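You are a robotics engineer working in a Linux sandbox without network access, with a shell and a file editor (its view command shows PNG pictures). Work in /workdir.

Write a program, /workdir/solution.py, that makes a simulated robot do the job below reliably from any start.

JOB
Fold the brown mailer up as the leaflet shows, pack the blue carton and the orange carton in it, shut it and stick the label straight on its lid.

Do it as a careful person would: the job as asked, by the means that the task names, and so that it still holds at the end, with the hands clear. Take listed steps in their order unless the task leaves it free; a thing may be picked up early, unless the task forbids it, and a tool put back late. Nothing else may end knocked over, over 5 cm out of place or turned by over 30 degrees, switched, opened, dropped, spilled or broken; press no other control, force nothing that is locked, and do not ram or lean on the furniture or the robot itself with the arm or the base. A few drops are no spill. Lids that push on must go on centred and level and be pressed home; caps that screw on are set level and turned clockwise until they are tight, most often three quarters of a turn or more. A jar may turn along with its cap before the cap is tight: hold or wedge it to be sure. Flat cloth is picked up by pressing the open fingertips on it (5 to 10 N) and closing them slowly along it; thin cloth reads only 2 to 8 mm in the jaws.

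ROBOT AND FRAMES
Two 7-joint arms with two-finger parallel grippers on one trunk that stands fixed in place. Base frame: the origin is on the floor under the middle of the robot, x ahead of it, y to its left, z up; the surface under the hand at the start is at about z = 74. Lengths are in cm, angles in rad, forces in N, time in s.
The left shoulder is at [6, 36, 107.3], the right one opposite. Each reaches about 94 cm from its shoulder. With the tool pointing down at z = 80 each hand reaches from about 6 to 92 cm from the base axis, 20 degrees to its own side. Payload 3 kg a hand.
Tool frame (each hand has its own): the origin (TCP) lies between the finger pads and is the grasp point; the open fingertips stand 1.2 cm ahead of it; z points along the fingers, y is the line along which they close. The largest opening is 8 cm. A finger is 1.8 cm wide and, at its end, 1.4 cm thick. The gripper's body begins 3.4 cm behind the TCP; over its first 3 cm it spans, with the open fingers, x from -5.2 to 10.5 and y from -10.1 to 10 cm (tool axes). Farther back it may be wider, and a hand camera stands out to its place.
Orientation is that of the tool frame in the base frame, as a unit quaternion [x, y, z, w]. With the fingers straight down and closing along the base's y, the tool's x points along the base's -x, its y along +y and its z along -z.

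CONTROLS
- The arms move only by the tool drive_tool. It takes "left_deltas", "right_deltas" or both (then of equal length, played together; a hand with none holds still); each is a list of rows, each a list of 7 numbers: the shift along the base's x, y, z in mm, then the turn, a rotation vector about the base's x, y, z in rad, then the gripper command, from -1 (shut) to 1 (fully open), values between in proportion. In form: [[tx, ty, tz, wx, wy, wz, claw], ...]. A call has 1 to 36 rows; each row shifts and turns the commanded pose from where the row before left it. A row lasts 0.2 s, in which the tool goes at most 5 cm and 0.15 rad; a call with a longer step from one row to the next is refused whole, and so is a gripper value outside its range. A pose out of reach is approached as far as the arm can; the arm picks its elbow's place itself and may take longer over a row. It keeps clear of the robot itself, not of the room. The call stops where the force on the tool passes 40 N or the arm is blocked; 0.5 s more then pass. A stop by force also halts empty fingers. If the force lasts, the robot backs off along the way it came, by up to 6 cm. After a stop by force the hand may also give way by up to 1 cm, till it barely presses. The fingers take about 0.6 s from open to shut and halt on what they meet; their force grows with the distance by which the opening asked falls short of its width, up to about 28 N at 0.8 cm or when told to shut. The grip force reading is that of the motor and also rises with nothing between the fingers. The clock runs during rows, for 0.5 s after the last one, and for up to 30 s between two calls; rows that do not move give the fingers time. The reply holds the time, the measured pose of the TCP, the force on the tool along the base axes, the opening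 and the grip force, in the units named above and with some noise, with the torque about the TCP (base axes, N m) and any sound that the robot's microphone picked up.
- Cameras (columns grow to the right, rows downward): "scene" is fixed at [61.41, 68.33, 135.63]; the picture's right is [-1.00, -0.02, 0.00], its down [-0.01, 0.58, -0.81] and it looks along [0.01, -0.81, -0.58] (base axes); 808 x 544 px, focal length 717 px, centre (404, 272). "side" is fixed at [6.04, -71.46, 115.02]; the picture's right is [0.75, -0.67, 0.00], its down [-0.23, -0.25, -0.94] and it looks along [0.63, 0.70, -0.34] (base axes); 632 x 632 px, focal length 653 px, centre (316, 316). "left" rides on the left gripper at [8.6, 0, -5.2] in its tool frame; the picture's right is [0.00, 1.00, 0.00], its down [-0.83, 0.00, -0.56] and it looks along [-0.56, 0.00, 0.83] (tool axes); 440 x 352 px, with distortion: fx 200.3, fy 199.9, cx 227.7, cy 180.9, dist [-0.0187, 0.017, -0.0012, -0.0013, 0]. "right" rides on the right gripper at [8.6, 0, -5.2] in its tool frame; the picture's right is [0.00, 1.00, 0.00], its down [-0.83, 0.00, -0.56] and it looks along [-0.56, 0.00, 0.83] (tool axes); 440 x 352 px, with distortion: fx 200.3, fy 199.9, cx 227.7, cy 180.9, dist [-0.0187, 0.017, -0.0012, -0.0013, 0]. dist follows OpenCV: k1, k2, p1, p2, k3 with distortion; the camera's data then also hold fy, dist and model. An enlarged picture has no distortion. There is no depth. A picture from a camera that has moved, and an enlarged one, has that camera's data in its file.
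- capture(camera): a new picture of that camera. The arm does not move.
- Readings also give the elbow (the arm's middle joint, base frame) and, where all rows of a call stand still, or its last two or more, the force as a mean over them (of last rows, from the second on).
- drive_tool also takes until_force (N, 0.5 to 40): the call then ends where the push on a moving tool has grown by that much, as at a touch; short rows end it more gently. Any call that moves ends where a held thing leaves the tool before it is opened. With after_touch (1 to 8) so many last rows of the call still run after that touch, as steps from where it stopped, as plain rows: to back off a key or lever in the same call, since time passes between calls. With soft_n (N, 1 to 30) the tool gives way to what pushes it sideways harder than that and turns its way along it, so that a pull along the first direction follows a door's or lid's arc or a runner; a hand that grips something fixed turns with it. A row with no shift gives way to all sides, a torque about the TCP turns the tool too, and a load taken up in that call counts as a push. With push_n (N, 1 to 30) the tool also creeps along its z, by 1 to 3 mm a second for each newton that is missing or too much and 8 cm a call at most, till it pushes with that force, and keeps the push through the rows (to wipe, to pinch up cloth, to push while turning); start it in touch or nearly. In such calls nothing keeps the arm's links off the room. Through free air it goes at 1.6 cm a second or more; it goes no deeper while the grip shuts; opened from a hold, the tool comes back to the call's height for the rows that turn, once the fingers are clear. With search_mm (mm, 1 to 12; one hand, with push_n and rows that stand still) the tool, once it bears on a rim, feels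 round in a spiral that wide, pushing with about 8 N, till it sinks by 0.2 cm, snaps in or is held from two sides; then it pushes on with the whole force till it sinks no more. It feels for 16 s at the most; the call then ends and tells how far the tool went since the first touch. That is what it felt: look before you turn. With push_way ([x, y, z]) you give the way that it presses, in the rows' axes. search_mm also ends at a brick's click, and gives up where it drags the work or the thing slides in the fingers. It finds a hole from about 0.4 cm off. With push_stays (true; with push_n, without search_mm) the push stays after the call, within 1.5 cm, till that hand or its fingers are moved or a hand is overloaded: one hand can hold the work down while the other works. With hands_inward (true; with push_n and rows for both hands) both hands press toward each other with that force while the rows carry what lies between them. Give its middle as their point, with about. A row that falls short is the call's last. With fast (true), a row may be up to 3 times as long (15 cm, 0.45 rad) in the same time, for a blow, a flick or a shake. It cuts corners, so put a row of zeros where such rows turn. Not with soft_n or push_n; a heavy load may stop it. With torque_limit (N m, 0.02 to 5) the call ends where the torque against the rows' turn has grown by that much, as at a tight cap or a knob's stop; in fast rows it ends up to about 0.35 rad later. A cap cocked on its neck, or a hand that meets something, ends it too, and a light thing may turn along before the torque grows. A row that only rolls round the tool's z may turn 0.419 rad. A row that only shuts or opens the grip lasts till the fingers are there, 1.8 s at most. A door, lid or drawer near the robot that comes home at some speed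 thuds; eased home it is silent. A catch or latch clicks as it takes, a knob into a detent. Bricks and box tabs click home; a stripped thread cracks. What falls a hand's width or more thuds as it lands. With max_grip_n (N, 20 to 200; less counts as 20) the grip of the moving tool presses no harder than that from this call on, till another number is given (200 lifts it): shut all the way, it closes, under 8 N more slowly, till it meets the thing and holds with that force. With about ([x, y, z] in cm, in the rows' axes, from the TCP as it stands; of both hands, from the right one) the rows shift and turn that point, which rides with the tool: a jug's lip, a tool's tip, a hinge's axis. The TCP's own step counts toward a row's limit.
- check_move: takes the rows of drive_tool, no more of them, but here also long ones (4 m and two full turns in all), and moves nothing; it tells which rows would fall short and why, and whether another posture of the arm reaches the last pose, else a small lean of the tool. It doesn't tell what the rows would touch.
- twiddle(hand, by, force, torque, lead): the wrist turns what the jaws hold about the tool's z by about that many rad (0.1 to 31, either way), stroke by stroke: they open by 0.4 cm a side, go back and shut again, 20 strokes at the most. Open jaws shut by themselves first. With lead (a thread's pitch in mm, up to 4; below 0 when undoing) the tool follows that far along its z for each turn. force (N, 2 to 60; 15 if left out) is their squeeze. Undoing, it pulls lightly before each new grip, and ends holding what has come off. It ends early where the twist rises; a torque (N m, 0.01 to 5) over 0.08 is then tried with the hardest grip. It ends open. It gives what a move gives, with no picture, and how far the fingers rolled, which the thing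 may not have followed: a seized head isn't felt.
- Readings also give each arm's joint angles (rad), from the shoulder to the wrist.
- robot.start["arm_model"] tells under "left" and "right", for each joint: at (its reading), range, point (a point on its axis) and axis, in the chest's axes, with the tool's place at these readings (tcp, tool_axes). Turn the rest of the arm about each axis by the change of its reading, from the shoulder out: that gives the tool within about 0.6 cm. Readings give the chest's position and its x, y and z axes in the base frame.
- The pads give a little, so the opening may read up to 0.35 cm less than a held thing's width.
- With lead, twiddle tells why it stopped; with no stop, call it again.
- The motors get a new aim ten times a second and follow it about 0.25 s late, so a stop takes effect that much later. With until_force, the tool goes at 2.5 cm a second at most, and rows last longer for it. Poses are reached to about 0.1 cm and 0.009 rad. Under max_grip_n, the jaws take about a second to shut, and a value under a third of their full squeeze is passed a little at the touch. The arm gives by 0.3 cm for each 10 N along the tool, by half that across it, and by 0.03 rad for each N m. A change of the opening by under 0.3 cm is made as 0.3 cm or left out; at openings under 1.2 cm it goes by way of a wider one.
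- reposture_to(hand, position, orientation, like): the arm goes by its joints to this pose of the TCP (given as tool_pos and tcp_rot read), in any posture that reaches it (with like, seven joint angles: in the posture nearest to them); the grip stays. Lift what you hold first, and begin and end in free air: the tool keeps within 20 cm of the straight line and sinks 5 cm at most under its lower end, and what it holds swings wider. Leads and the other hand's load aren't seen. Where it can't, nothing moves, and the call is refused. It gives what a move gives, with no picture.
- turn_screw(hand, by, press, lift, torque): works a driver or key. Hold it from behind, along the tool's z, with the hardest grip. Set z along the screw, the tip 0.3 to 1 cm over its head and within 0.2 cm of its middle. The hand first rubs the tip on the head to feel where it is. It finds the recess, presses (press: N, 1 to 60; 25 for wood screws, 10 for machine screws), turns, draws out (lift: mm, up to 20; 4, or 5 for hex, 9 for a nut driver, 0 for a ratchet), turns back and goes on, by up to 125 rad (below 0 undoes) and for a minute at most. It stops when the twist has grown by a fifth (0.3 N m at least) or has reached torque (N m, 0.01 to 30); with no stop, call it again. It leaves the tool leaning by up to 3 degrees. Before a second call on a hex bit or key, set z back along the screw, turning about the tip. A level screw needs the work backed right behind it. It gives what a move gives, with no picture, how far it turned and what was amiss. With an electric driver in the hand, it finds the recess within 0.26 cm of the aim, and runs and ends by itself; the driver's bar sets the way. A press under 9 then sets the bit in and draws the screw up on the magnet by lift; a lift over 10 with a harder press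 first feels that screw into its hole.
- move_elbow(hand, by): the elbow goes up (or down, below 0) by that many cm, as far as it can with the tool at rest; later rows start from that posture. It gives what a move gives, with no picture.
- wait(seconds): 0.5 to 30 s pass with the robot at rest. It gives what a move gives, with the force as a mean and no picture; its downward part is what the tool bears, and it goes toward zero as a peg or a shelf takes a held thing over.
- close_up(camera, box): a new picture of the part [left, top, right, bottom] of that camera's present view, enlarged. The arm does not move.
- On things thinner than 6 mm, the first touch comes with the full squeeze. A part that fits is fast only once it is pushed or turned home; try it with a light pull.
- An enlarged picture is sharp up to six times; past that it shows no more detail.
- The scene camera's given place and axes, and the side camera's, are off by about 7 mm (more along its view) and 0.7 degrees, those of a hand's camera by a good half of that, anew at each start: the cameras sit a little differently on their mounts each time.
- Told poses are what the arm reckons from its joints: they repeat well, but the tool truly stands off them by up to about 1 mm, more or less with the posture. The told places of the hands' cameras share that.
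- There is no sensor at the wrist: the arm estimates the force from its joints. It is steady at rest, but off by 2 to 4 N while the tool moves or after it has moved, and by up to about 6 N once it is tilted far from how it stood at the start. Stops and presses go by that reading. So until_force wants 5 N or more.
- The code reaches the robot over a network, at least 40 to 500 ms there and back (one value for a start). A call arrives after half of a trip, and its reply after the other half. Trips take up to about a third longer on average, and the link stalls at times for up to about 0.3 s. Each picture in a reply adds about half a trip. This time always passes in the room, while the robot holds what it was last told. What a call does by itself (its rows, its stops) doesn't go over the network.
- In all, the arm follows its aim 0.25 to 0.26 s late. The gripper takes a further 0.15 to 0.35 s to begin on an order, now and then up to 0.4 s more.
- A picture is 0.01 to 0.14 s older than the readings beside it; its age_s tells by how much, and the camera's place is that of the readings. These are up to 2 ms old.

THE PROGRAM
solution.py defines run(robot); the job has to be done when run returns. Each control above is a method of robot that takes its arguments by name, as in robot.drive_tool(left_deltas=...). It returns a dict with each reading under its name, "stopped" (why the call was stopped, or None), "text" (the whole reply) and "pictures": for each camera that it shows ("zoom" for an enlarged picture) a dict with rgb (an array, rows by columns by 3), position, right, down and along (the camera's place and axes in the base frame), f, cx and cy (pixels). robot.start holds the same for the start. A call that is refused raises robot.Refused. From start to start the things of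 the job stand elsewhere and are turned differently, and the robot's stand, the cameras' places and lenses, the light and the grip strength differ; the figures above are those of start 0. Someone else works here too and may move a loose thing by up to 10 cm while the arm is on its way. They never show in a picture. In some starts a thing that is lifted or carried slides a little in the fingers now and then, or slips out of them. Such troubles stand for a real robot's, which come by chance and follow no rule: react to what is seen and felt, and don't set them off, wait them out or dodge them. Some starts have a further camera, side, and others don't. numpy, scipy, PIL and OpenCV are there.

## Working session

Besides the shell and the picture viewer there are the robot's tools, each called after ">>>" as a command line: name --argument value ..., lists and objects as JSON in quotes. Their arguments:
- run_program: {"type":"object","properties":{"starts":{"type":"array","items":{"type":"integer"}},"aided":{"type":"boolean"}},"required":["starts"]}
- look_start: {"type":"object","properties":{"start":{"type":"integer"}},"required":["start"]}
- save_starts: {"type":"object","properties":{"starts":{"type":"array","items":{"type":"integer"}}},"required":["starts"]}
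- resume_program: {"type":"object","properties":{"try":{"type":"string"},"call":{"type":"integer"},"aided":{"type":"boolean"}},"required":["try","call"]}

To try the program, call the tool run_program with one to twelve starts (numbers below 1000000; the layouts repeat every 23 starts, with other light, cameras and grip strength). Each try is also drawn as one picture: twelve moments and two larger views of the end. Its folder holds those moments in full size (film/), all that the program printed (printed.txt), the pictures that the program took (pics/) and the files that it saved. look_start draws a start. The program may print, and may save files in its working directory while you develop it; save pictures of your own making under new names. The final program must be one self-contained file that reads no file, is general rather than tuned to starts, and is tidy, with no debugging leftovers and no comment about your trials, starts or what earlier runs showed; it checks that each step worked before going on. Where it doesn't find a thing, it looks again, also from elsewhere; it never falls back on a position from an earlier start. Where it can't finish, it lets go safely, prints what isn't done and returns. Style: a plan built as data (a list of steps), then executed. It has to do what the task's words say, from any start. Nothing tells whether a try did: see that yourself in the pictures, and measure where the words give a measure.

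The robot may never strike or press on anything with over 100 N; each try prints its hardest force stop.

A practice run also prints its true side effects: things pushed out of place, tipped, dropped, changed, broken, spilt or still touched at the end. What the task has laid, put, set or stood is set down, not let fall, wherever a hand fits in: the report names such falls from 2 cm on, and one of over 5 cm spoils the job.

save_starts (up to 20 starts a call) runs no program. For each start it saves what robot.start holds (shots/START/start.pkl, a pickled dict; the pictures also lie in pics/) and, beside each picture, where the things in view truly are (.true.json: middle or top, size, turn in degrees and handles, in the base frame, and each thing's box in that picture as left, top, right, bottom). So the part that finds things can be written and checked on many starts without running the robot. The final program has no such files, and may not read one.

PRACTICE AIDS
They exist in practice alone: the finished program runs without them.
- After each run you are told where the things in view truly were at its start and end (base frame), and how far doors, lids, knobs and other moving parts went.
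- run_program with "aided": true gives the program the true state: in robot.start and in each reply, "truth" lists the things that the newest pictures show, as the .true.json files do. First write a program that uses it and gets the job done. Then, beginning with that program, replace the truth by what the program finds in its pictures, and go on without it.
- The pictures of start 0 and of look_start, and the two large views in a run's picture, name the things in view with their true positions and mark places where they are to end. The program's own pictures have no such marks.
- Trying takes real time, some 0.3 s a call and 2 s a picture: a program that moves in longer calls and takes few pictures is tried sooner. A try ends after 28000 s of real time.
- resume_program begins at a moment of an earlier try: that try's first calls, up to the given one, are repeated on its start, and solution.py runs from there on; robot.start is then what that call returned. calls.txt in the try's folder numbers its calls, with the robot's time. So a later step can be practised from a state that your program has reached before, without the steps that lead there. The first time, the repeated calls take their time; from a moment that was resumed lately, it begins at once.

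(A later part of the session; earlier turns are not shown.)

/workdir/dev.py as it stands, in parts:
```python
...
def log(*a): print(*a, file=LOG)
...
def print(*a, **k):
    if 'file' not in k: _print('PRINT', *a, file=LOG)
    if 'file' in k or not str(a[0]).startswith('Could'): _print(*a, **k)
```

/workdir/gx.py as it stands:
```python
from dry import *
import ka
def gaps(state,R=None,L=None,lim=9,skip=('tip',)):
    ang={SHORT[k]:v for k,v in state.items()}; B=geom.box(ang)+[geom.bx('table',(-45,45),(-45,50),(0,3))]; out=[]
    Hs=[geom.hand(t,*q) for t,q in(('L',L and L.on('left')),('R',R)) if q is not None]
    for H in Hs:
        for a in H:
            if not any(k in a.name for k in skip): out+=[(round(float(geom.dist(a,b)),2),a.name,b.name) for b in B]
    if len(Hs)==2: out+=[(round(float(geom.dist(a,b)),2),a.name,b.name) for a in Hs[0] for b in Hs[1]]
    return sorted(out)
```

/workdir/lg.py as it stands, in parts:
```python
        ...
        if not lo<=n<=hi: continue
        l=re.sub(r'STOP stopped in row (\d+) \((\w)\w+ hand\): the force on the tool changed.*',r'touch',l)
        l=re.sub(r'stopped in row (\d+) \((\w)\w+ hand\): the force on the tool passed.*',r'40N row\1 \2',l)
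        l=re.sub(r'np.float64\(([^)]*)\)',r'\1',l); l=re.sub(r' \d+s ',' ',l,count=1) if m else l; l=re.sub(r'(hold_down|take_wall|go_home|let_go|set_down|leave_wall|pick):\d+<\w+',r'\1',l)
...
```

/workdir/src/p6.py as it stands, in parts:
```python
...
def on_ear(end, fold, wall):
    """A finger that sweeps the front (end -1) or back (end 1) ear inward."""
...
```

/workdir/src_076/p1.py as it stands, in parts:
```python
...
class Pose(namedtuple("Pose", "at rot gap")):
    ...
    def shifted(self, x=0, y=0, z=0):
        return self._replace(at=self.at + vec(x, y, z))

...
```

```bash
cd /workdir; cat geom.py | head -80; cat dry.py | head -30; cat > t51.py <<'E'
from gx import *
def st(b,l,e,w=10): return {'front':86,'back':b,'lid':l,'left back ear':e,'right back ear':e,'right wing':w,'left front ear':-15,'right front ear':-15}
for b,l,e in ((89,3,-17),(86,1,-13),(78,1,-8),(73,1,-12)):
    s=on_ear(1,-30,np.clip(b,78,88)); print('state',b,l,e,s.at)
    for nm,p in (('5,9',s.shifted(5,0,9)),('5',s.shifted(x=5)),('2.5',s.shifted(x=2.5)),('1.2',s.shifted(x=1.2)),('0',s)):
        print(' ',nm,gaps(st(b,l,e),p,skip=())[:5])
E
python3 t51.py
```

```text
"""offline clearance model, mailer frame"""
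import numpy as np, cv2
from scipy.spatial import ConvexHull
from scipy.spatial.transform import Rotation as Ro
from PIL import Image
class Cv:
    def __init__(s,name,V):
        s.name=name; s.V=np.array(V,float); H=ConvexHull(s.V); s.eq=np.unique(H.equations.round(5),axis=0); s.tri=H.simplices
        E=set()
        for i,t in enumerate(H.simplices):
            for k in range(3):
                if np.abs(H.equations[i]-H.equations[H.neighbors[i][k]]).max()>1e-4: E.add(tuple(sorted((t[(k+1)%3],t[(k+2)%3]))))
        s.E=sorted(E); s.S=np.vstack([np.linspace(s.V[a],s.V[b],2+int(np.linalg.norm(s.V[a]-s.V[b])/.25)) for a,b in s.E])
    def moved(s,R,t,name=None):
        o=object.__new__(Cv); o.name=name or s.name; o.V=s.V@R.T+t; o.S=s.S@R.T+t; n=s.eq[:,:3]@R.T; o.eq=np.c_[n,s.eq[:,3]-n@t]; o.E=s.E; o.tri=s.tri; return o
def dist(a,b):
    g=np.maximum(a.V.min(0)-b.V.max(0),b.V.min(0)-a.V.max(0)).max()
    if g>3: return g
    return max(g,min((a.S@b.eq[:,:3].T+b.eq[:,3]).max(1).min(),(b.S@a.eq[:,:3].T+a.eq[:,3]).max(1).min()))
def bx(name,x,y,h): return Cv(name,[(a,b,-c) for a in x for b in y for c in h])
FING=[Cv('tip',[(x*s,y,z) for s in(1,-1) for y in(0,1.35) for x,z in((.9,-.6),(.9,1.2))]),
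      Cv('shin',[(x*s,y,-h) for s in(1,-1) for x,y,h in((.9,.7,.6),(.9,1.45,.6),(1,1.65,2.35),(1,2.5,2.35))]),bx('root',(-1.05,1.05),(1.05,2.5),(2.35,3.5))]
c34,s34=.83,.56
REST=[Cv('body',[(x*s,y*t,-h) for s in(1,-1) for t in(1,-1) for x,y,h in((1.3,9.8,3.4),(2,10.2,4),(2.9,10.3,9),(2.9,9.8,11))]),
      Cv('cam',[(9.5+a*c34+b*s34,y,-6.6+a*s34-b*c34) for a in(-1.35,1.35) for b in(-1.35,1.35) for y in(-1.4,1.4)]),
      Cv('arm',[(x,y,-h+d) for x,h in((2.5,11),(9,7)) for y in(-.5,.5) for d in(-.5,.5)]),
      bx('blk',(-5.3,-2.9),(-1.5,1.5),(4.6,8.4)),
      Cv('wrist',[(4.6*np.cos(a),4.6*np.sin(a),-h) for a in np.arange(12)*np.pi/6 for h in(11,29)])]
def hand(tag,p,R,W):
    R=R.as_matrix(); out=[c.moved(R,p,tag+c.name) for c in REST]
    k=1 if tag=='L' else -1; out.append(bx('pilot',(-3.5,3.5),(3*k,9.6*k),(10.3,14.5)).moved(R,p,tag+'pilot'))
    for s,n in((1,'+'),(-1,'-')):
        Q=R@np.diag([s,s,1.]); out+=[c.moved(Q,p+Q@[0,W/2,0],tag+c.name+n) for c in FING]
    return out
def slab(name,pts): return Cv(name,[(x,y,z) for x,y in pts for z in(0,.3)])
def rect(x0,x1,y0,y1): return [(x0,y0),(x1,y0),(x1,y1),(x0,y1)]
P={} # name: parent, hinge point, axis, solid
def add(n,par,h,ax,pts): P[n]=(par,np.array([*h,.15]),np.array([*ax,0.]),slab(n,pts))
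add('base',None,(0,0),(1,0),rect(-8.8,8.8,-5.4,5.4)); add('fw','base',(0,-5.42),(-1,0),rect(-8.55,8.55,-10.7,-5.45)); add('bw','base',(0,5.42),(1,0),rect(-8.55,8.55,5.45,10.7))
add('l','bw',(0,10.7),(1,0),rect(-7.75,7.75,10.75,21.15)); add('tf','l',(0,21.15),(1,0),[(s*x,y) for s in(1,-1) for x,y in((7.25,21.2),(7.25,23.6),(6.6,25.2),(4.95,25.9))])
for s,n in((1,'r'),(-1,'l')):
    for t,m in((-1,'f'),(1,'b')): add(n+m+'e',m+'w',(s*8.55,0),(0,-s),[(s*x,t*y) for x,y in((8.6,5.7),(13.15,5.7),(13.55,6.1),(13.55,8.9),(11,10.4),(8.6,10.5))])
    add(n+'ow','base',(s*8.87,0),(0,-s),rect(s*8.9,s*14.05,-5.55,5.55)); add(n+'wt',n+'ow',(s*14.07,0),(0,-s),rect(s*14.1,s*14.8,-5.2,5.2))
    add(n+'iw',n+'wt',(s*14.83,0),(0,-s),[(s*x,t*y) for t in(1,-1) for x,y in((14.85,5.2),(20,4.85),(20.3,3.8))])
    add(n+'lw','l',(s*7.75,0),(0,-s),[(s*x,y) for x,y in((7.8,20.6),(12,19.1),(12,15.6),(11.3,14.2),(10.3,12.8),(9,11.6),(7.8,11))])
def frames(ang):
    T={}
    for n,(par,h,ax,c) in P.items():
        r=Ro.from_rotvec(ax*np.radians(ang.get(n,0))).as_matrix(); R,t=T.get(par,(np.eye(3),np.zeros(3))); T[n]=(R@r,t+R@(h-r@h))
    return T
def box(ang): return [P[n][3].moved(*T) for n,T in frames(ang).items()]
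def clear(ang,L=None,R=None,edge=-99,lim=.7,skip=()):
    B=box(ang); Hs=[hand(t,*q) for t,q in(('L',L),('R',R)) if q is not None]; out=[]
    T=bx('table',(-45,45),(edge if edge>-50 else -45,50),(0,3))
    for H in Hs:
        for a in H: out+=[(dist(a,b),a.name,b.name) for b in B+[T]]
    if len(Hs)==2: out+=[(dist(a,b),a.name,b.name) for a in Hs[0] for b in Hs[1]]
    return ' '.join(f'{a}/{b}={d:.2f}' for d,a,b in sorted(out) if d<lim and not any(k in a+'/'+b for k in skip))
def draw(ang,L=None,R=None,views=((0,0),(90,0),(0,90),(35,30)),S=9,c=(0,2,9),size=400):
    C=[(b,(200,150,90)) for b in box(ang)]
    for t,q,col in(('L',L,(120,150,255)),('R',R,(255,130,130))):
        if q is not None: C+=[(b,col) for b in hand(t,*q)]
    ims=[]
    for az,el in views:
        M=(Ro.from_euler('x',el,degrees=True)*Ro.from_euler('z',-az,degrees=True)).as_matrix(); im=np.full((size,size,3),255,np.uint8)
        f=lambda V:np.c_[size/2+((V-c)@M.T)[:,0]*S,size/2-((V-c)@M.T)[:,2]*S].astype(np.int32)
        for b,col in C:
            o=im.copy(); U=f(b.V); cv2.fillConvexPoly(o,cv2.convexHull(U),col); im=cv2.addWeighted(im,.75,o,.25,0)
            for i,j in b.E: cv2.line(im,tuple(map(int,U[i])),tuple(map(int,U[j])),tuple(int(x*.6) for x in col),1)
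        ims.append(im)
    return np.hstack(ims)
def save(ims): Image.fromarray(np.vstack(ims)).save('/workdir/v/a.png')
"""offline dry run: kinematics + clearances"""
import sys,pickle,glob
for f in sorted(glob.glob('src/p*.py')): exec(compile(open(f).read(),f,'exec'))
import arms as AR, geom
np.set_printoptions(precision=2,suppress=True,linewidth=200)
LAY=pickle.load(open('v/layouts.pkl','rb'))
EDGE=[44,39,43,44,39,44,49,43,49,44,49,44,44,44,49,39,39,49,54,39,44,49,44]
ENDS=[(-54,35),(-41,44),(-46,40),(-41,45),(-51,35),(-55,30),(-50,35),(-51,34),(-41,45),(-55,32),(-41,45),(-55,35),(-55,30),(-56,30),(-46,39),(-40,45),(-45,39),(-48,39),(-37,48),(-54,35),(-46,40),(-52,34),(-41,41)]
SHORT={'front':'fw','back':'bw','lid':'l','tuck':'tf'}
for sd in HANDS:
    for k,v in {'front ear':'fe','back ear':'be','outer':'ow','top':'wt','inner':'iw','wing':'lw'}.items(): SHORT[f'{sd} {k}']=sd[0]+v
class Fake:
    class Refused(Exception): pass
    def __init__(s,n):
        S=pickle.load(open(f'shots/{n}/start.pkl','rb')); s.t=0; s.log=[]; s.step=''; s.tag=''
        s.p={h:Pose(vec(*S[h+'_tool_pos']),Rotation.from_quat(S[h+'_tcp_rot']),8) for h in HANDS}; s.q={h:vec(*S[h+'_joint angles']) for h in HANDS}; s.start=s.read()
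    def read(s):
        r=dict(stopped=None,text='',t=s.t)
        for h in HANDS: r.update({h+'_tool_pos':s.p[h].at,h+'_tcp_rot':s.p[h].rot.as_quat(),h+'_grip_width':s.p[h].gap,h+'_joint angles':s.q[h]})
        return r
    def drive_tool(s,**kw):
        rows={h:kw[h+'_deltas'] for h in HANDS if h+'_deltas' in kw}
        f=sys._getframe()
        while f.f_back and not(f.f_code.co_filename.endswith('p8.py') and f.f_code.co_name!='move'): f=f.f_back
        for i in range(len(next(iter(rows.values())))):
            err={}
            for h in rows:
                r=vec(*rows[h][i]); assert np.linalg.norm(r[:3])<=50 and np.linalg.norm(r[3:6])<=.15,r
                s.p[h]=Pose(s.p[h].at+r[:3]/10,Rotation.from_rotvec(r[3:6])*s.p[h].rot,r[6]*4+4); s.q[h],err[h]=AR.KN[h].ik(s.p[h].at,s.p[h].rot,s.q[h],n=12)
            s.t+=.2; s.log.append(dict(step=s.step,line=f.f_lineno,p=dict(s.p),q=dict(s.q),err=err,box=dict(s.job.box or {}),pre=s.pre))
state 89 3 -17 [8.83 4.33 3.73]
  5,9 [(2.93, 'Rtip+', 'rlw'), (3.1, 'Rbody', 'rlw'), (3.42, 'Rtip+', 'tf'), (3.59, 'Rtip+', 'l'), (3.59, 'Rtip-', 'rlw')]
  5 [(-0.23, 'Rblk', 'rlw'), (1.38, 'Rbody', 'rfe'), (1.5, 'Rtip-', 'rbe'), (1.91, 'Rbody', 'fw'), (2.05, 'Rtip-', 'table')]
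  2.5 [(-1.09, 'Rblk', 'rlw'), (0.45, 'Rtip-', 'rbe'), (0.73, 'Rbody', 'rlw'), (0.87, 'Rbody', 'fw'), (0.92, 'Rshin-', 'rbe')]
  1.2 [(-0.34, 'Rbody', 'rlw'), (-0.24, 'Rblk', 'rlw'), (0.27, 'Rblk', 'l'), (0.3, 'Rtip-', 'rbe'), (0.78, 'Rbody', 'fw')]
  0 [(-1.32, 'Rbody', 'rlw'), (-0.53, 'Rblk', 'rlw'), (-0.5, 'Rblk', 'l'), (0.77, 'Rtip-', 'rbe'), (0.78, 'Rbody', 'fw')]
state 86 1 -13 [8.83 4.43 3.73]
  5,9 [(2.95, 'Rbody', 'rlw'), (3.07, 'Rtip-', 'rlw'), (3.64, 'Rblk', 'l'), (3.64, 'Rshin-', 'rlw'), (3.65, 'Rtip+', 'rlw')]
  5 [(-0.01, 'Rblk', 'rlw'), (1.36, 'Rbody', 'rfe'), (1.43, 'Rtip-', 'rbe'), (1.9, 'Rbody', 'fw'), (2.05, 'Rtip-', 'table')]
  2.5 [(-0.81, 'Rblk', 'rlw'), (0.61, 'Rtip-', 'rbe'), (0.87, 'Rbody', 'fw'), (0.95, 'Rbody', 'rlw'), (1.03, 'Rbody', 'rfe')]
  1.2 [(-0.2, 'Rblk', 'rlw'), (-0.05, 'Rbody', 'rlw'), (0.48, 'Rblk', 'l'), (0.55, 'Rtip-', 'rbe'), (0.8, 'Rbody', 'fw')]
  0 [(-1.04, 'Rbody', 'rlw'), (-0.28, 'Rblk', 'rlw'), (-0.25, 'Rblk', 'l'), (0.67, 'Rpilot', 'rlw'), (0.8, 'Rbody', 'fw')]
state 78 1 -8 [8.82 4.78 3.73]
  5,9 [(2.45, 'Rtip-', 'rlw'), (2.97, 'Rbody', 'rlw'), (3.05, 'Rblk', 'rlw'), (3.63, 'Rblk', 'l'), (3.64, 'Rshin-', 'rlw')]
  5 [(0.33, 'Rblk', 'rlw'), (1.37, 'Rbody', 'rfe'), (1.56, 'Rtip-', 'rbe'), (1.88, 'Rbody', 'fw'), (2.05, 'Rtip-', 'table')]
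  2.5 [(-0.14, 'Rblk', 'rlw'), (0.86, 'Rbody', 'fw'), (0.87, 'Rtip-', 'rbe'), (1.03, 'Rbody', 'rfe'), (1.27, 'Rbody', 'rlw')]
  1.2 [(-0.15, 'Rblk', 'rlw'), (0.37, 'Rbody', 'rlw'), (0.8, 'Rbody', 'fw'), (0.86, 'Rblk', 'l'), (0.87, 'Rtip-', 'rbe')]
  0 [(-0.61, 'Rbody', 'rlw'), (0.06, 'Rblk', 'l'), (0.06, 'Rblk', 'rlw'), (0.74, 'Rpilot', 'rlw'), (0.8, 'Rbody', 'fw')]
state 73 1 -12 [8.82 4.78 3.73]
  5,9 [(2.45, 'Rtip-', 'rlw'), (3.35, 'Rblk', 'rlw'), (3.5, 'Rbody', 'rlw'), (3.63, 'Rblk', 'l'), (3.64, 'Rshin-', 'rlw')]
  5 [(0.64, 'Rblk', 'rlw'), (1.26, 'Rtip-', 'rbe'), (1.37, 'Rbody', 'rfe'), (1.88, 'Rbody', 'fw'), (2.05, 'Rtip-', 'table')]
  2.5 [(0.45, 'Rtip-', 'rbe'), (0.51, 'Rblk', 'rlw'), (0.86, 'Rbody', 'fw'), (0.88, 'Rshin-', 'rbe'), (1.03, 'Rbody', 'rfe')]
  1.2 [(0.26, 'Rtip-', 'rbe'), (0.66, 'Rbody', 'rlw'), (0.74, 'Rblk', 'rlw'), (0.8, 'Rbody', 'fw'), (0.88, 'Rshin-', 'rbe')]
  0 [(-0.32, 'Rbody', 'rlw'), (0.48, 'Rtip-', 'rbe'), (0.76, 'Rblk', 'l'), (0.76, 'Rblk', 'rlw'), (0.8, 'Rbody', 'fw')]
```

```bash
cd /workdir; cat > sl.py <<'E'
"""sl.py RUNDIR first last : log of steps first..last, lines with changes only"""
import re,sys
on=False
for l in open(f'runs/{sys.argv[1]}/log.txt'):
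    if l.startswith('=='):
        m=re.match(r'== (\d+)',l); on = m and int(sys.argv[2])<=int(m[1])<=int(sys.argv[3])
    l=re.sub(r'STOP stopped in row (\d+) \((\w)\w+ hand\): the force on the tool changed.*',r'touch',l.rstrip())
    l=re.sub(r'stopped in row (\d+) \((\w)\w+ hand\): the force on the tool passed.*',r'40N row\1 \2',l)
    l=re.sub(r'<\w+:\d+','',l); l=re.sub(r' \d+s ',' ',l,count=1)
    if on and (not l[0].isdigit() or '=' in l or 'STOP' in l or 'HEARD' in l or len(sys.argv)>4): print(l.replace('w8.0','').replace('w0.0','')[:170])
E
python3 sl.py 082_start226 5 11
```

```text
== 5 raise the back wall (call 83)
87 take_wall:1166 L[0,-1,1]w0.3 M=(46.2,-23.9,0.2,-90)
88 raise_back:1417 L[0,-1,-2]w0.3 R[-2,0,0] fw=81 Lo=4 Lt=2 Li=1 M=(46.1,-23.2,5.5,-90,t18)
89 raise_back:1420 R[-2,-2,-2] M=(46.2,-23.1,5.4,-90,t18)
90 raise_back:1422 L[0,1,1]w0.3 fw=89 Lo=1 Lt=1 Rw=2 M=(45.9,-23.9,1.6,-90,t15)
91 raise_back:1423 L[-1,3,-1]w3.0 fw=86 Ro=1 M=(45.9,-23.8,1.6,-90,t14)
92 raise_back:1424 L[-1,-1,-2] M=(45.8,-23.7,1.6,-90,t14)
93 raise_back:1425 L[0,-1,-1] M=(45.8,-23.6,1.6,-90,t13)
94 raise_back:1426 L[-1,0,0] bw=4 l=2 Ro=0 Rw=5 M=(45.9,-23.6,1.2,-89,t11) touch
95 raise_back:1427 L[-3,8,16] bw=14 l=7 Rw=24 M=(46.0,-23.5,0.1,-89)
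96 raise_back:1428 L[-2,7,16] R[1,-1,1] bw=83 l=8 Rw=20 M=(46.0,-23.6,0.1,-89)
97 raise_back:1429 L[-1,7,16] R[-2,2,-1] bw=40 l=1 Rw=10
98 raise_back:1430 L[1,-1,-1] bw=39
LOOK err [-0.08 -0.03 -0.29] bw=39 Rw=10
== 6 fold the back wall up (call 101)
105 land:1157 L[-2,-1,0] Lo=0 Lt=0 Li=0 M=(46.0,-23.6,0.2,-89) touch
107 fold_back:1440 L[-6,1,20] R[-2,-1,11] bw=140 l=11 Lbe=-5 Lt=-1 Li=1 Rbe=-5 M=(46.0,-23.6,0.1,-89)
108 fold_back:1441 L[-5,1,21] R[8,-4,8] bw=151 l=3 Lbe=-40 Rbe=-40 Ro=1 M=(45.8,-23.6,0.1,-90)
109 fold_back:1441 L[-5,1,20] R[7,-5,7] bw=152 l=1 Lbe=-44 Rbe=-44 Rw=9
110 fold_back:1442 L[-6,1,22] R[-2,1,0] bw=90 Lbe=-20 Rbe=-20 M=(45.8,-23.6,0.2,-90)
111 fold_back:1444 L[0,-1,2] Li=0
LOOK err [-0.03  0.06 -0.  ] bw=90 Lbe=-20(+16) Rbe=-20(+5)
== 7 draw the mailer to the bench (call 114)
118 take_wall:1166 L[-2,1,-2]w0.3 bw=89 M=(45.9,-23.6,0.2,-90)
119 carry:1450 L[0,0,-3]w0.3 fw=85 M=(45.9,-23.6,0.3,-90,t2)
120 carry:1452 L[-1,0,-1]w0.3 fw=86 bw=88 M=(57.1,-24.0,0.2,-90)
121 leave_wall:1172 L[-1,-1,-1]w2.0 M=(57.1,-24.0,0.1,-90)
LOOK err [ 0.07 -0.11 -0.11]
== 8 fold the right ears in (call 125)
129 land:1157 L[0,0,1] Lt=0 M=(57.1,-24.0,0.2,-90) touch
131 fold_ears:1463 L[-6,7,15] R[0,-22,3] Lbe=-16 Lo=4 Lt=2 Li=1 Rbe=-19 Ro=-1 Rt=1 Ri=1 Rw=13 M=(57.2,-23.7,1.4,-90,t7)
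132 fold_ears:1464 R[1,1,-1] bw=66 l=-2 Lbe=-11 Lo=1 Lt=0 Rbe=12 Ro=-2 Rt=5 Rw=2 M=(53.9,-20.0,0.4,-104,t1) STOP 40N row15 l
PRINT Could not fold the right ears in this time: 40N row15 l
135 let_go:1146 L[-2,0,2] Lbe=-12
136 let_go:1147 L[-3,0,0] Lbe=-14 Lo=0 Rbe=10 M=(53.8,-19.9,0.5,-104,t1)
138 let_go:1147 R[-1,2,-1] bw=73 l=-1 Lbe=-15 Lo=3 Lt=1 Rbe=3 Ro=-1 Rw=6 M=(52.6,-20.8,2.1,-107,t7)
139 go_home:1125 L[-1,-1,-1] R[-1,1,-2] Lo=1 Rw=7 M=(53.0,-19.9,0.1,-106)
LOOK err [-0.01 -0.09  0.14] bw=73 Lbe=-15 Rbe=3(-4) Rw=7
142 take_wall:1163 L[-1,1,0]w6.0 fw=81 bw=76
144 take_wall:1165 L[-1,0,0]w2.0 Ro=0
145 take_wall:1166 L[-1,0,-1]w0.3 fw=82 M=(53.1,-20.0,0.2,-106)
146 carry:1450 L[-2,0,1]w0.3 fw=80 M=(53.1,-19.9,0.3,-106,t2)
147 carry:1452 L[0,-1,1]w0.3 fw=82 M=(57.0,-24.0,0.2,-90)
148 leave_wall:1172 L[0,-1,1]w2.0 M=(57.0,-24.0,0.1,-90)
150 go_home:1125 L[-2,-2,1] R[0,0,0] Ri=54
LOOK err [ 0.12 -0.07  0.11] fw=82 Rt=5(-5) Ri=54(-54)
156 land:1157 L[0,1,-1] Lo=0 Lt=0 Li=0 M=(57.0,-24.0,0.2,-90) touch
158 fold_ears:1463 L[-6,4,15] R[0,-4,-1] bw=75 Ro=-2 Rt=6 Ri=58
159 fold_ears:1464 L[-5,4,15] R[-2,0,-1] bw=78 Rbe=151 Ro=0
161 fold_ears:1466 L[-6,4,15] R[-1,1,-2] Rbe=88
162 fold_ears:1468 L[-6,3,15] R[-3,1,0] Ri=54
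163 fold_ears:1469 L[-4,3,16] R[4,-3,10] fw=87 Rfe=141 Ro=-2 Rt=2 Ri=80 M=(57.2,-24.0,0.2,-90)
165 fold_ears:1470 L[-4,3,16] R[2,0,-1] Rfe=82 Ro=0 Rt=3 Ri=54
LOOK err [ 0.09 -0.13  0.36] Rfe=82 Rbe=88 Ri=54(-54)
== 9 fold the left ears in (call 169)
172 land:1156 R[0,0,2] Ro=-2 Rt=0 Ri=14
173 land:1157 R[1,0,2] Ri=1 touch
175 fold_ears:1463 L[-1,1,0] R[-4,2,16] bw=76 Lw=-1 Ro=0 M=(57.2,-24.0,0.4,-90,t1)
176 fold_ears:1464 L[-2,2,-1] R[-4,2,17] fw=82 bw=79 Lbe=152 Ro=-1 Ri=0 M=(57.2,-24.0,0.2,-90)
178 fold_ears:1466 L[0,1,0] R[-4,2,17] Lbe=89
180 fold_ears:1469 L[-1,0,1] R[-1,1,16] fw=87 Lfe=146 M=(57.3,-24.1,0.2,-90)
182 fold_ears:1470 L[-1,0,0] R[-1,1,15] Lfe=85
183 fold_ears:1472 R[-1,-1,-2] Ro=0 Rt=3 Ri=17 M=(57.3,-24.0,0.2,-90)
LOOK err [ 0.09 -0.08  0.09] Lfe=85 Lbe=89(-7) Rbe=88(-7) Ri=17(-17)
== 10 fold and lock the left side (call 186)
187 take_wall:1163 R[-2,1,0]w6.0 fw=81
190 take_wall:1166 R[-2,1,-2]w0.3 fw=88 M=(57.4,-24.2,0.2,-90)
191 nudge_lid:1509 L[1,0,1] bw=80 l=0 Lw=0
192 nudge_lid:1510 L[6,3,2] fw=89 bw=92 l=5 Lw=9 Rw=2 M=(57.2,-24.1,0.4,-89,t2)
193 nudge_lid:1511 L[-1,2,-2] fw=88 bw=89 l=1 Lw=1 Rw=4 M=(57.4,-24.2,0.2,-90)
194 hook_flap:1525 L[1,1,-1]w4.5 M=(57.4,-24.2,0.2,-90,t1)
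195 hook_flap:1526 L[0,2,-1]w4.5 R[0,1,-2]w0.3 fw=79 bw=88 Ro=2 M=(57.4,-24.6,4.3,-90,t17)
196 hook_flap:1527 L[-2,-1,0]w4.5 bw=87 Lo=3 Lt=1 Li=1
197 hook_flap:1529 L[-1,2,-1]w3.5 R[-1,1,2]w0.3 fw=88 Lo=46 Lt=8 Li=7 Ro=1 M=(57.5,-24.2,0.3,-90,t1)
198 hook_flap:1531 L[-4,1,2]w2.1 fw=87 Lfe=89 Lo=88 Lt=89 Li=10 M=(57.5,-24.1,0.2,-90)
199 hook_flap:1532 L[-1,1,0]w2.1 fw=88 Lfe=86 Lo=48 Lt=47 Li=1 M=(57.5,-24.1,0.3,-90,t1)
200 fold_side:1499 L[-2,2,1]w4.6 Lfe=88 Lo=81 Lt=65 Li=4
201 fold_side:1501 L[0,-2,3]w2.9 Lfe=89 Lo=89 Lt=98 Li=49 M=(57.5,-24.1,0.2,-90)
202 press_side:1552 L[-1,-2,3]w2.3 Li=61 M=(57.5,-24.1,0.1,-90)
203 press_side:1554 L[0,-2,3]w0.9 bw=88 Lfe=90 Lbe=90 Lo=90 Lt=81 Li=100 M=(57.4,-24.1,0.2,-90) HEARD click, click
205 press_side:1557 L[-7,5,28]w0.9 Lt=89 Li=91 M=(57.4,-24.2,0.2,-90,t1)
206 press_side:1558 L[-1,-1,17]w0.9 Lt=90 M=(57.4,-24.2,0.2,-90)
207 lock_side:1545 L[-1,-2,0]w7.0 Lfe=89 Lbe=89 Lo=89 Lt=89 Li=90
209 leave_wall:1172 R[-1,0,0]w2.0 M=(57.4,-24.2,0.1,-90)
214 look:1226 Rt=4
LOOK err [ 0.07 -0.03  0.04] fw=88 bw=88 Lfe=89 Lo=89 Lt=89 Li=90 Rbe=88(-7) Ri=17(-17)
== 11 fold and lock the right side (call 214)
218 take_wall:1166 L[-2,-2,0]w0.3 M=(57.5,-24.2,0.2,-90)
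219 nudge_lid:1509 R[1,0,1] M=(57.4,-24.2,0.2,-90)
220 nudge_lid:1510 R[-5,0,0] fw=87 bw=84 l=-20 Rw=-11 M=(57.7,-24.1,0.2,-89,t1)
221 nudge_lid:1511 R[-2,2,-2] fw=88 bw=88 l=-8 Rw=-2 M=(57.5,-24.2,0.2,-90)
223 hook_flap:1526 L[-1,0,-1]w0.3 R[0,0,0]w4.5 Ro=-6 Rt=3 Ri=13 M=(57.5,-23.9,2.4,-90,t14)
224 hook_flap:1527 R[-1,0,-2]w4.5 Ro=-2 Ri=17
225 hook_flap:1529 L[-1,3,1]w0.3 R[-1,-2,0]w3.5 Ro=0 Rt=5 Ri=36 M=(57.5,-24.2,0.2,-90)
227 hook_flap:1532 R[-1,0,-1]w2.3 M=(57.4,-24.2,0.2,-90)
228 fold_side:1499 R[0,-2,0]w4.6 Ri=30
229 fold_side:1501 R[1,-1,0]w2.9 Rfe=84
230 press_side:1552 R[0,-2,0]w2.3 Rfe=83
231 press_side:1554 R[1,2,0]w0.3 Rfe=90 Rbe=90 M=(57.4,-24.3,0.2,-90) STOP stopped in row 16 (right hand): the held thing left the tool; the commanded pose is now the mea
233 press_side:1556 R[1,1,0]w0.8 Rfe=87 Rbe=88 M=(57.5,-24.2,0.2,-90)
234 press_side:1557 R[1,0,-1]w0.7 Rfe=86 M=(57.4,-24.2,0.2,-90) STOP 40N row5 r
PRINT Could not fold and lock the right side this time: 40N row5 r
237 let_go:1146 L[-1,-1,0]w1.8 M=(57.4,-24.2,0.1,-90)
239 let_go:1146 R[1,0,-1]w2.2 Rfe=82
240 let_go:1147 R[0,-1,-1]w2.2 l=-7
LOOK err [ 0.15 -0.13 -0.02] l=-7 Ro=-0(-16) Rt=5(+24) Ri=30 Rw=-2
247 take_wall:1166 L[0,0,-1]w0.3 M=(57.6,-24.2,0.2,-90)
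249 nudge_lid:1510 R[-4,2,1] bw=84 l=-20 Rw=-10 M=(57.7,-24.1,0.2,-89)
250 nudge_lid:1511 R[0,1,1] bw=88 l=-8 Rw=-2 M=(57.6,-24.2,0.2,-90)
252 hook_flap:1526 L[-1,1,-1]w0.3 R[-2,2,0]w4.5 M=(57.6,-24.2,0.3,-90,t1)
254 hook_flap:1529 L[0,1,0]w0.3 R[-1,1,0]w3.1 Ro=-1 M=(57.6,-24.2,0.2,-90)
260 press_side:1554 R[-1,2,2]w0.2 Rfe=88 Rbe=87 Ro=0 STOP stopped in row 16 (right hand): the held thing left the tool; the commanded pose is now the measured one
261 press_side:1554 R[0,3,2]w0.2 M=(57.6,-24.3,0.2,-90)
262 press_side:1556 R[0,1,0]w0.7 Rfe=86 M=(57.6,-24.2,0.2,-90)
263 press_side:1557 R[-7,-2,25]w0.7 Rfe=85
265 leave_wall:1172 L[-1,1,-1]w2.0 R[-2,-1,12]w0.7 M=(57.6,-24.2,0.1,-90)
PRINT Could not fold and lock the right side this time: a pose is out of reach.
269 let_go:1146 R[1,0,-1]w2.2 Rfe=82
LOOK err [ 0.09 -0.11  0.26] Ro=-0(-16) Rt=5(+25)
277 take_wall:1166 L[-3,1,2]w0.3 M=(57.6,-24.2,0.2,-90)
279 nudge_lid:1510 R[-3,1,0] bw=84 l=-22 Rw=-12 M=(57.8,-24.0,0.1,-89)
280 nudge_lid:1511 R[-1,2,-1] bw=88 Rw=-2 M=(57.6,-24.1,0.2,-90)
282 hook_flap:1526 L[-1,1,3]w0.3 R[0,2,1]w4.4 M=(57.6,-24.1,0.3,-90,t1)
284 hook_flap:1529 L[-1,-1,3]w0.3 R[-1,0,0]w3.1 M=(57.7,-24.2,0.2,-90)
285 hook_flap:1531 R[-2,1,0]w2.3 l=-10
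290 press_side:1554 R[0,1,-2]w0.3 Rfe=88 Rbe=88 STOP stopped in row 16 (right hand): the held thing left the tool; the commanded pose is now the measured one
291 press_side:1554 R[1,-1,-3]w0.3 M=(57.6,-24.2,0.2,-90)
292 press_side:1556 R[-1,-2,-2]w0.8 Rfe=86 M=(57.7,-24.2,0.2,-90)
293 press_side:1557 R[-10,0,27]w0.7 M=(57.6,-24.2,0.2,-90)
294 press_side:1558 R[-4,1,10]w0.8 M=(57.6,-24.2,0.1,-90)
PRINT Could not fold and lock the right side this time: a pose is out of reach.
299 let_go:1146 R[-2,1,-1]w2.2 Rfe=82 M=(57.6,-24.2,0.1,-89)
LOOK err [ 0.09 -0.13 -0.36] Ro=0(-16) Rt=5(+25)
GAVE UP fold and lock the right side every try has failed
PRINT GAVE UP fold and lock the right side every try has failed
```

```bash
cd /workdir; python3 sl.py 082_start222 4 10 | head -70; grep -n "def \(fold_side\|nudge_lid\|hook_flap\|lock_side\|press_side\|fold_ears\|fold_back\)" solution.py
```

```text
== 4 fold the front wall up (call 69)
73 land:1157 R[0,-1,0] M=(45.6,-3.5,0.1,-91) touch
76 fold_front:1407 L[-7,-1,1] R[-4,-3,18] fw=136 Lfe=-3 Rfe=-3 M=(45.8,-3.4,0.1,-92)
77 fold_front:1408 L[2,-1,23] R[-4,-3,20] fw=147 Lfe=-30 Rfe=-30
78 fold_front:1409 L[-1,-3,1] R[-4,-3,20] fw=138 Lfe=-13 Rfe=-13
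79 fold_front:1410 L[0,-3,-1] R[-4,-4,20] fw=86
80 fold_front:1411 R[0,0,-1] M=(45.8,-3.4,0.2,-92)
LOOK err [0.   0.01 0.27] fw=86 Lfe=-13 Rfe=-13
== 5 raise the back wall (call 84)
88 take_wall:1166 L[0,0,0]w0.3 fw=90 M=(45.6,-3.4,0.2,-92)
89 raise_back:1417 L[-1,-2,0]w0.3 R[0,-1,-2] fw=84 Lo=4 Lt=2 Li=1 M=(45.7,-2.7,5.5,-92,t18)
91 raise_back:1422 L[1,0,3]w0.3 fw=91 Lo=1 Lt=1 Rw=3 M=(45.5,-3.3,1.5,-91,t15)
92 raise_back:1423 L[1,-1,0]w3.0 fw=86 Rw=2 M=(45.4,-3.3,1.6,-91,t14)
93 raise_back:1424 L[-1,1,0] M=(45.3,-3.1,1.6,-91,t13)
94 raise_back:1425 L[0,-2,0] M=(45.3,-3.0,1.6,-91,t13)
95 raise_back:1426 L[0,-1,2] bw=6 l=4 Rw=7 M=(45.4,-3.0,1.0,-91,t9) touch
96 raise_back:1427 L[1,1,15] bw=14 l=7 Rw=24 M=(45.5,-3.0,0.1,-91)
97 raise_back:1428 L[1,1,15] R[0,-2,-4] bw=82 l=8 Rw=19
98 raise_back:1429 L[1,2,15] R[-1,-2,-2] bw=39 l=1 Rw=9
100 go_home:1125 L[0,-2,-1] R[-1,-1,-3] Lw=1
LOOK err [-0.05 -0.    0.56] bw=39 Rw=9
== 6 fold the back wall up (call 102)
106 land:1157 L[0,-1,0] Lo=0 Lt=0 Li=0 M=(45.5,-3.0,0.2,-91) touch
108 fold_back:1440 L[-2,0,21] R[-2,-4,12] bw=140 l=11 Lbe=-6 Lt=-1 Li=1 Rbe=-6 M=(45.5,-3.0,0.1,-91)
109 fold_back:1441 R[0,-4,2]w1.0 bw=143 l=2 Lbe=-18 Lt=0 Li=0 Rbe=-18 M=(45.1,-2.9,0.1,-92) STOP 40N row11 r
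PRINT Could not fold the back wall up this time: 40N row11 r
112 let_go:1146 L[-1,-2,2] bw=142 Lbe=-15 Rbe=-15
113 let_go:1147 L[0,-2,-2] Rbe=-14 M=(45.0,-2.9,0.1,-92)
115 let_go:1147 R[-1,-1,-1] bw=86 Lbe=-5 Rbe=-5 M=(39.9,-3.1,0.2,-125)
116 go_home:1125 L[1,-2,0] R[-2,-1,-1] l=1 M=(39.9,-3.1,0.1,-125)
LOOK err [ 0.1   0.15 -0.55] bw=86(-5) Lbe=-5 Rbe=-5(-8) Rw=9(-15)
== 7 draw the mailer to the bench (call 119)
120 take_wall:1163 R[-1,0,-1]w6.0 bw=81
123 take_wall:1166 R[-1,0,0]w0.3 bw=80 M=(39.9,-3.1,0.2,-125)
124 carry:1450 R[0,0,-1]w0.3 fw=85 bw=79 M=(39.9,-3.0,0.3,-125,t1)
125 carry:1452 R[-2,-1,1]w0.3 fw=87 bw=78 M=(57.0,-4.1,0.2,-90)
126 leave_wall:1172 R[-2,0,1]w2.0 fw=86 M=(57.0,-4.1,0.1,-90)
LOOK err [0.05 0.   0.32] bw=78
== 8 fold the right ears in (call 131)
135 land:1157 L[0,-1,1] M=(57.0,-4.1,0.2,-90) touch
137 fold_ears:1463 L[-5,0,17] R[-2,-2,-1] bw=73
138 fold_ears:1464 L[-5,-1,15] R[-2,-1,0] bw=72 Rbe=147
140 fold_ears:1466 L[-5,-1,15] R[0,-1,-1] Rbe=86
142 fold_ears:1469 L[-5,-1,15] R[-1,0,-1] Rfe=146 M=(57.2,-4.1,0.1,-89)
143 fold_ears:1469 L[-5,-1,15] R[-1,0,-1] Rfe=145
144 fold_ears:1470 L[-5,-1,16] R[-2,-1,-1] Rfe=85 M=(57.2,-4.1,0.2,-89)
LOOK err [ 0.09  0.07 -0.13] Rfe=85 Rbe=86(-8)
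== 9 fold the left ears in (call 148)
155 fold_ears:1464 L[-1,0,0] R[-6,-2,16] fw=81 Lbe=148
157 fold_ears:1466 L[0,-2,-1] R[-4,-1,16] Lbe=86
159 fold_ears:1469 L[2,-1,1] R[-4,0,16] fw=85 Lfe=146 M=(57.3,-4.1,0.1,-89)
161 fold_ears:1470 L[0,-2,-1] R[-3,0,15] Lfe=85 M=(57.3,-4.1,0.2,-89)
LOOK err [ 0.05  0.03 -0.22] Lfe=85 Lbe=86 Rbe=86(-7)
== 10 fold and lock the left side (call 166)
167 take_wall:1163 R[-3,0,0]w6.0 fw=80
170 take_wall:1166 R[0,0,0]w0.3 fw=88 bw=71 l=0 Lfe=84 Rfe=84 M=(57.3,-4.2,0.2,-89)
171 nudge_lid:1509 L[3,8,9] R[-6,-8,2]w0.4 fw=90 bw=62 l=5 Lw=29 M=(57.6,-5.2,0.1,-95)
172 nudge_lid:1510 L[1,-1,-2] fw=92 bw=74 l=-1 Lw=78 M=(57.4,-4.2,0.7,-90,t5)
173 nudge_lid:1511 L[0,-2,0] fw=88 bw=61 Lw=41 M=(57.3,-4.2,0.2,-89)
174 hook_flap:1525 L[-1,0,1]w4.5 bw=62
175 hook_flap:1526 L[0,-2,-1]w4.5 R[-2,0,-2]w0.3 fw=81 Ro=5 Ri=2 M=(57.3,-4.6,4.3,-89,t16)
176 hook_flap:1527 L[-1,-2,-1]w4.6 fw=80 Lo=3 Lt=1 Li=1
177 hook_flap:1529 L[1,-1,0]w3.6 R[-1,-1,-1]w0.3 fw=88 Lo=47 Lt=8 Li=6 Ro=1 Ri=1 M=(57.4,-4.2,0.2,-90)
178 hook_flap:1531 L[-3,0,7]w2.1 bw=63 Lfe=91 Lbe=98 Lo=91 Lt=54 Li=48 M=(57.3,-4.1,0.2,-89)
179 hook_flap:1532 L[1,-2,-1]w2.1 Lfe=85 Lbe=86 Lo=50 Lt=29 Li=23
180 fold_side:1499 L[1,0,0]w4.6 bw=64 Lfe=88 Lo=81 Lt=43 Li=31
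181 fold_side:1501 L[-7,1,22]w3.1 Lfe=89 Lbe=89 Lo=89 Lt=30 Li=106 M=(57.3,-4.1,0.1,-89)
182 press_side:1552 L[-10,-3,31]w2.9 Lfe=90 Lbe=90 Lo=90 Lt=28 Li=112
183 press_side:1554 L[-8,-7,32]w2.4 Lt=30 Li=113
184 press_side:1556 L[-1,0,2]w2.6 Lfe=89 Lbe=89 Lo=89 Lt=28 Li=110 M=(57.4,-4.1,0.2,-89,t1) left hand out of reach, approached as far as the arm can: row 1 (row 1: the ar
1432:    def fold_back(self):
1455:    def fold_ears(self, hand):
1484:    def fold_side(self, hand):
1506:    def nudge_lid(self, hand, way, lean):
1514:    def hook_flap(self, hand, first):
1534:    def lock_side(self, hand):
1550:    def press_side(self, hand):
```

```bash
cd /workdir; for s in 219 220 221 223 224 227 229 230; do python3 lg.py 082_start$s s | grep -v "^LOOK\|^SURVEY\|  site\|HEARD" | awk '/^==/{h=$0;next}{if(h)print h; h=""; print}' | cut -c1-170; done
```

```text
##### 082_start219
== 20 stick the label on (call 302)
END 689.9
PRINT END
##### 082_start220
== 20 stick the label on (call 334)
END 759.3
PRINT END
##### 082_start221
== 2 move the orange carton aside (call 30)
PRINT Could not move the orange carton aside this time: a finger has landed on the carton.
== 20 stick the label on (call 357)
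END 838.4
PRINT END
##### 082_start223
== 20 stick the label on (call 334)
END 780.0
PRINT END
##### 082_start224
== 20 stick the label on (call 323)
END 883.0
PRINT END
##### 082_start227
== 2 move the orange carton aside (call 30)
37 park:1332 R[1,0,-1]w3.8  STOP stopped in row 1 (right hand): the held thing left the tool; the commanded pose is now the measured one
PRINT Could not move the orange carton aside this time: the carton is not in the fingers.
== 13 pack the orange carton (call 248)
257 fetch:1355<pack:1364 R[1,0,1]w3.8  STOP stopped in row 1 (right hand): the held thing left the tool; the commanded pose is now the measured one
PRINT Could not pack the orange carton this time: the carton is not in the fingers.
== 20 stick the label on (call 366)
END 905.0
PRINT END
##### 082_start229
== 11 fold and lock the right side (call 161)
176 fold_side:1501 R[0,-1,2]w3.0 Rfe=90 Rbe=90 Ro=90 Rt=99 Ri=43 STOP stopped in row 14 (right hand): the held thing left the tool; the commanded pose is now the measured
== 20 stick the label on (call 281)
END 657.0
PRINT END
##### 082_start230
== 3 slide the mailer to the table's edge (call 45)
46 slide:1383 R[0,1,-2]w1.0  STOP 40N row12 r
55 slide:1383 R[0,0,-1]  STOP 40N row11 r
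78 slide:1389 R[0,1,-2]  STOP 40N row6 r
== 20 stick the label on (call 335)
END 869.7
PRINT END
```

```bash
cd /workdir; python3 sl.py 082_start230 3 3 all; sed -n 1376,1396p solution.py; python3 sl.py 082_start227 10 11 | grep -v "nudge\|take_wall\|hook"; python3 sl.py 082_start223 4 20 | grep "Lfe=-\|^==" | head
```

```text
== 3 slide the mailer to the table's edge (call 45)
46 slide:1383 R[0,1,-2]w1.0  STOP 40N row12 r
PRINT Could not slide the mailer to the table's edge this time: 40N row12 r
49 let_go:1146 R[1,0,-1]w2.5
50 let_go:1147 R[1,1,-2]w2.5
51 go_home:1125 L[-1,1,0] R[1,1,0]
52 go_home:1133 R[1,1,0]
LOOK err [ 0.01 -0.02 -0.48]
55 slide:1383 R[0,0,-1]  STOP 40N row11 r
PRINT Could not slide the mailer to the table's edge this time: 40N row11 r
58 go_home:1125 L[0,0,-1] R[0,1,-1]
59 go_home:1133 R[0,1,-1]
LOOK err [ 0.01 -0.06 -0.44]
62 slide:1383 R[1,1,0]
64 slide:1386 R[0,2,0]
65 slide:1389 R[1,2,0]  touch
66 slide:1391 R[0,2,0]
67 slide:1394 R[0,0,-1] M=(57.1,-7.6,0.2,-158)
68 go_home:1125 L[-2,1,0] R[0,1,1]
69 go_home:1133 R[-1,2,2]
LOOK err [ 0.05 -0.04  0.23]
72 slide:1383 L[0,0,0] R[-1,1,-1]
75 slide:1386 L[-1,1,1] R[0,1,0]
76 slide:1389 L[-2,2,1]  touch
77 slide:1391 L[-2,2,0]
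78 slide:1389 R[0,1,-2]  STOP 40N row6 r
81 slide:1391 R[0,1,-1]
82 slide:1394 L[-1,2,1] R[0,0,-2] Lfe=1 M=(51.7,-9.6,0.2,-91)
83 go_home:1125 L[-1,2,1] R[2,4,-1]
84 go_home:1133 R[0,1,0]
LOOK err [ 0.04 -0.01 -0.41]
        """Cage the flat mailer between two fingertips and slide it toward the table's edge."""
        cage, route = choose_slide(self.box, self.places["edge"], room_left(self.obstacles))

        def poses(states, slack):
            holds = {hand: in_nook(states, *hold, slack) for hand, hold in cage.items()}
            return {hand: [hold._replace(at=at) for at in hold.at] for hand, hold in holds.items()}

        self.arms.move({hand: [pose.shifted(z=17), pose.shifted(z=9)] for hand, (pose,) in poses(route[:1], 0.9).items()})
        self.confirm(*cage)
        landing = poses([self.box], 0.9)
        self.arms.move({hand: [pose.shifted(z=0.55)] for hand, (pose,) in landing.items()}, 12)
        rises = {}
        for hand, (pose,) in landing.items():
            self.arms.feel(hand, pose.shifted(z=-0.55), 0.6)
            rises[hand] = max(self.arms.pose(hand).at[2] - pose.at[2], 0.04) + SOLE_CLEARANCE
            self.arms.move({hand: [pose.shifted(z=rises[hand])]})
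        if max(rises.values()) > 0.8 * CARD + SOLE_CLEARANCE:
            raise Trouble("a finger has landed on the mailer")
        self.arms.move({hand: [pose.shifted(z=rises[hand]) for pose in way + poses(route[-1:], 0.7)[hand]]
                        for hand, way in poses(route, 0.2).items()}, 8)
        self.box.update(route[-1])
== 10 fold and lock the left side (call 176)
190 fold_side:1499 L[1,0,3]w4.6 Lfe=88 Lo=82 Lt=65 Li=4
191 fold_side:1501 L[0,-2,3]w2.9 bw=86 Lfe=89 Lo=88 Lt=98 Li=49
192 press_side:1552 L[-2,-2,6]w2.3 Lo=89 Li=62 M=(59.1,-8.0,0.1,-90)
193 press_side:1554 L[-1,-1,6]w0.9 Lfe=90 Lbe=90 Lo=90 Lt=80 Li=101 M=(59.1,-8.1,0.2,-90)
195 press_side:1557 L[-3,4,28]w0.9 bw=88 Lt=84 Li=97 HEARD click, click
196 press_side:1558 L[2,0,14]w0.9 Li=96
197 lock_side:1545 L[0,0,3]w7.0 Lfe=89 Lbe=89 Li=95
199 leave_wall:1172 R[0,0,1]w2.0 M=(59.1,-8.1,0.1,-90)
201 go_home:1125 L[-1,-2,1] R[0,0,1] Ri=1
LOOK err [0.11 0.04 0.21] Lfe=89 Lo=90 Lt=84(+6) Li=95(-5)
== 11 fold and lock the right side (call 203)
217 fold_side:1499 R[1,-1,2]w4.6 Rfe=89 Rbe=88 Ro=81 Rt=66 Ri=4
218 fold_side:1501 R[2,2,2]w2.9 Rfe=90 Rbe=90 Ro=90 Rt=99 Ri=46 M=(59.0,-8.2,0.1,-90)
219 press_side:1552 R[-2,3,8]w2.2 fw=89 Ri=59 M=(59.0,-8.1,0.1,-90)
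220 press_side:1554 R[3,0,7]w0.9 Lbe=90 Rt=84 Ri=96 HEARD click, click
221 press_side:1556 R[2,0,2]w0.9 Lfe=90 M=(59.0,-8.1,0.2,-90)
222 press_side:1557 R[-1,-2,22]w0.9 Rt=89 Ri=92
223 press_side:1558 R[2,0,12]w0.9 M=(59.0,-8.1,0.1,-90)
224 lock_side:1545 R[1,0,1]w7.0 Rfe=89 Ri=91 M=(59.1,-8.1,0.2,-90)
226 leave_wall:1172 L[1,-2,2]w2.0 Ro=89 M=(59.1,-8.1,0.1,-90)
LOOK err [ 0.09 -0.02  0.31] l=-7 Rfe=89 Rbe=90 Ro=89 Rt=89 Ri=91 Rw=-2
== 4 fold the front wall up (call 83)
90 fold_front:1407 L[-7,0,0] R[-4,2,20] fw=136 Lfe=-3 Rfe=-3 M=(45.9,-14.4,0.1,-89)
91 fold_front:1408 L[5,0,22] R[-4,1,20] fw=155 Lfe=-56 Rfe=-56
92 fold_front:1409 L[2,-3,0] R[-4,1,20] fw=143 Lfe=-27 Rfe=-27
LOOK err [ 0.06 -0.06 -0.3 ] fw=88 Lfe=-27 Rfe=-27
== 5 raise the back wall (call 97)
109 raise_back:1427 L[1,6,17] bw=15 l=7 Lfe=-26 Rw=25 M=(45.8,-14.1,0.1,-88)
== 6 fold the back wall up (call 115)
== 7 draw the mailer to the bench (call 128)
== 8 fold the right ears in (call 140)
```

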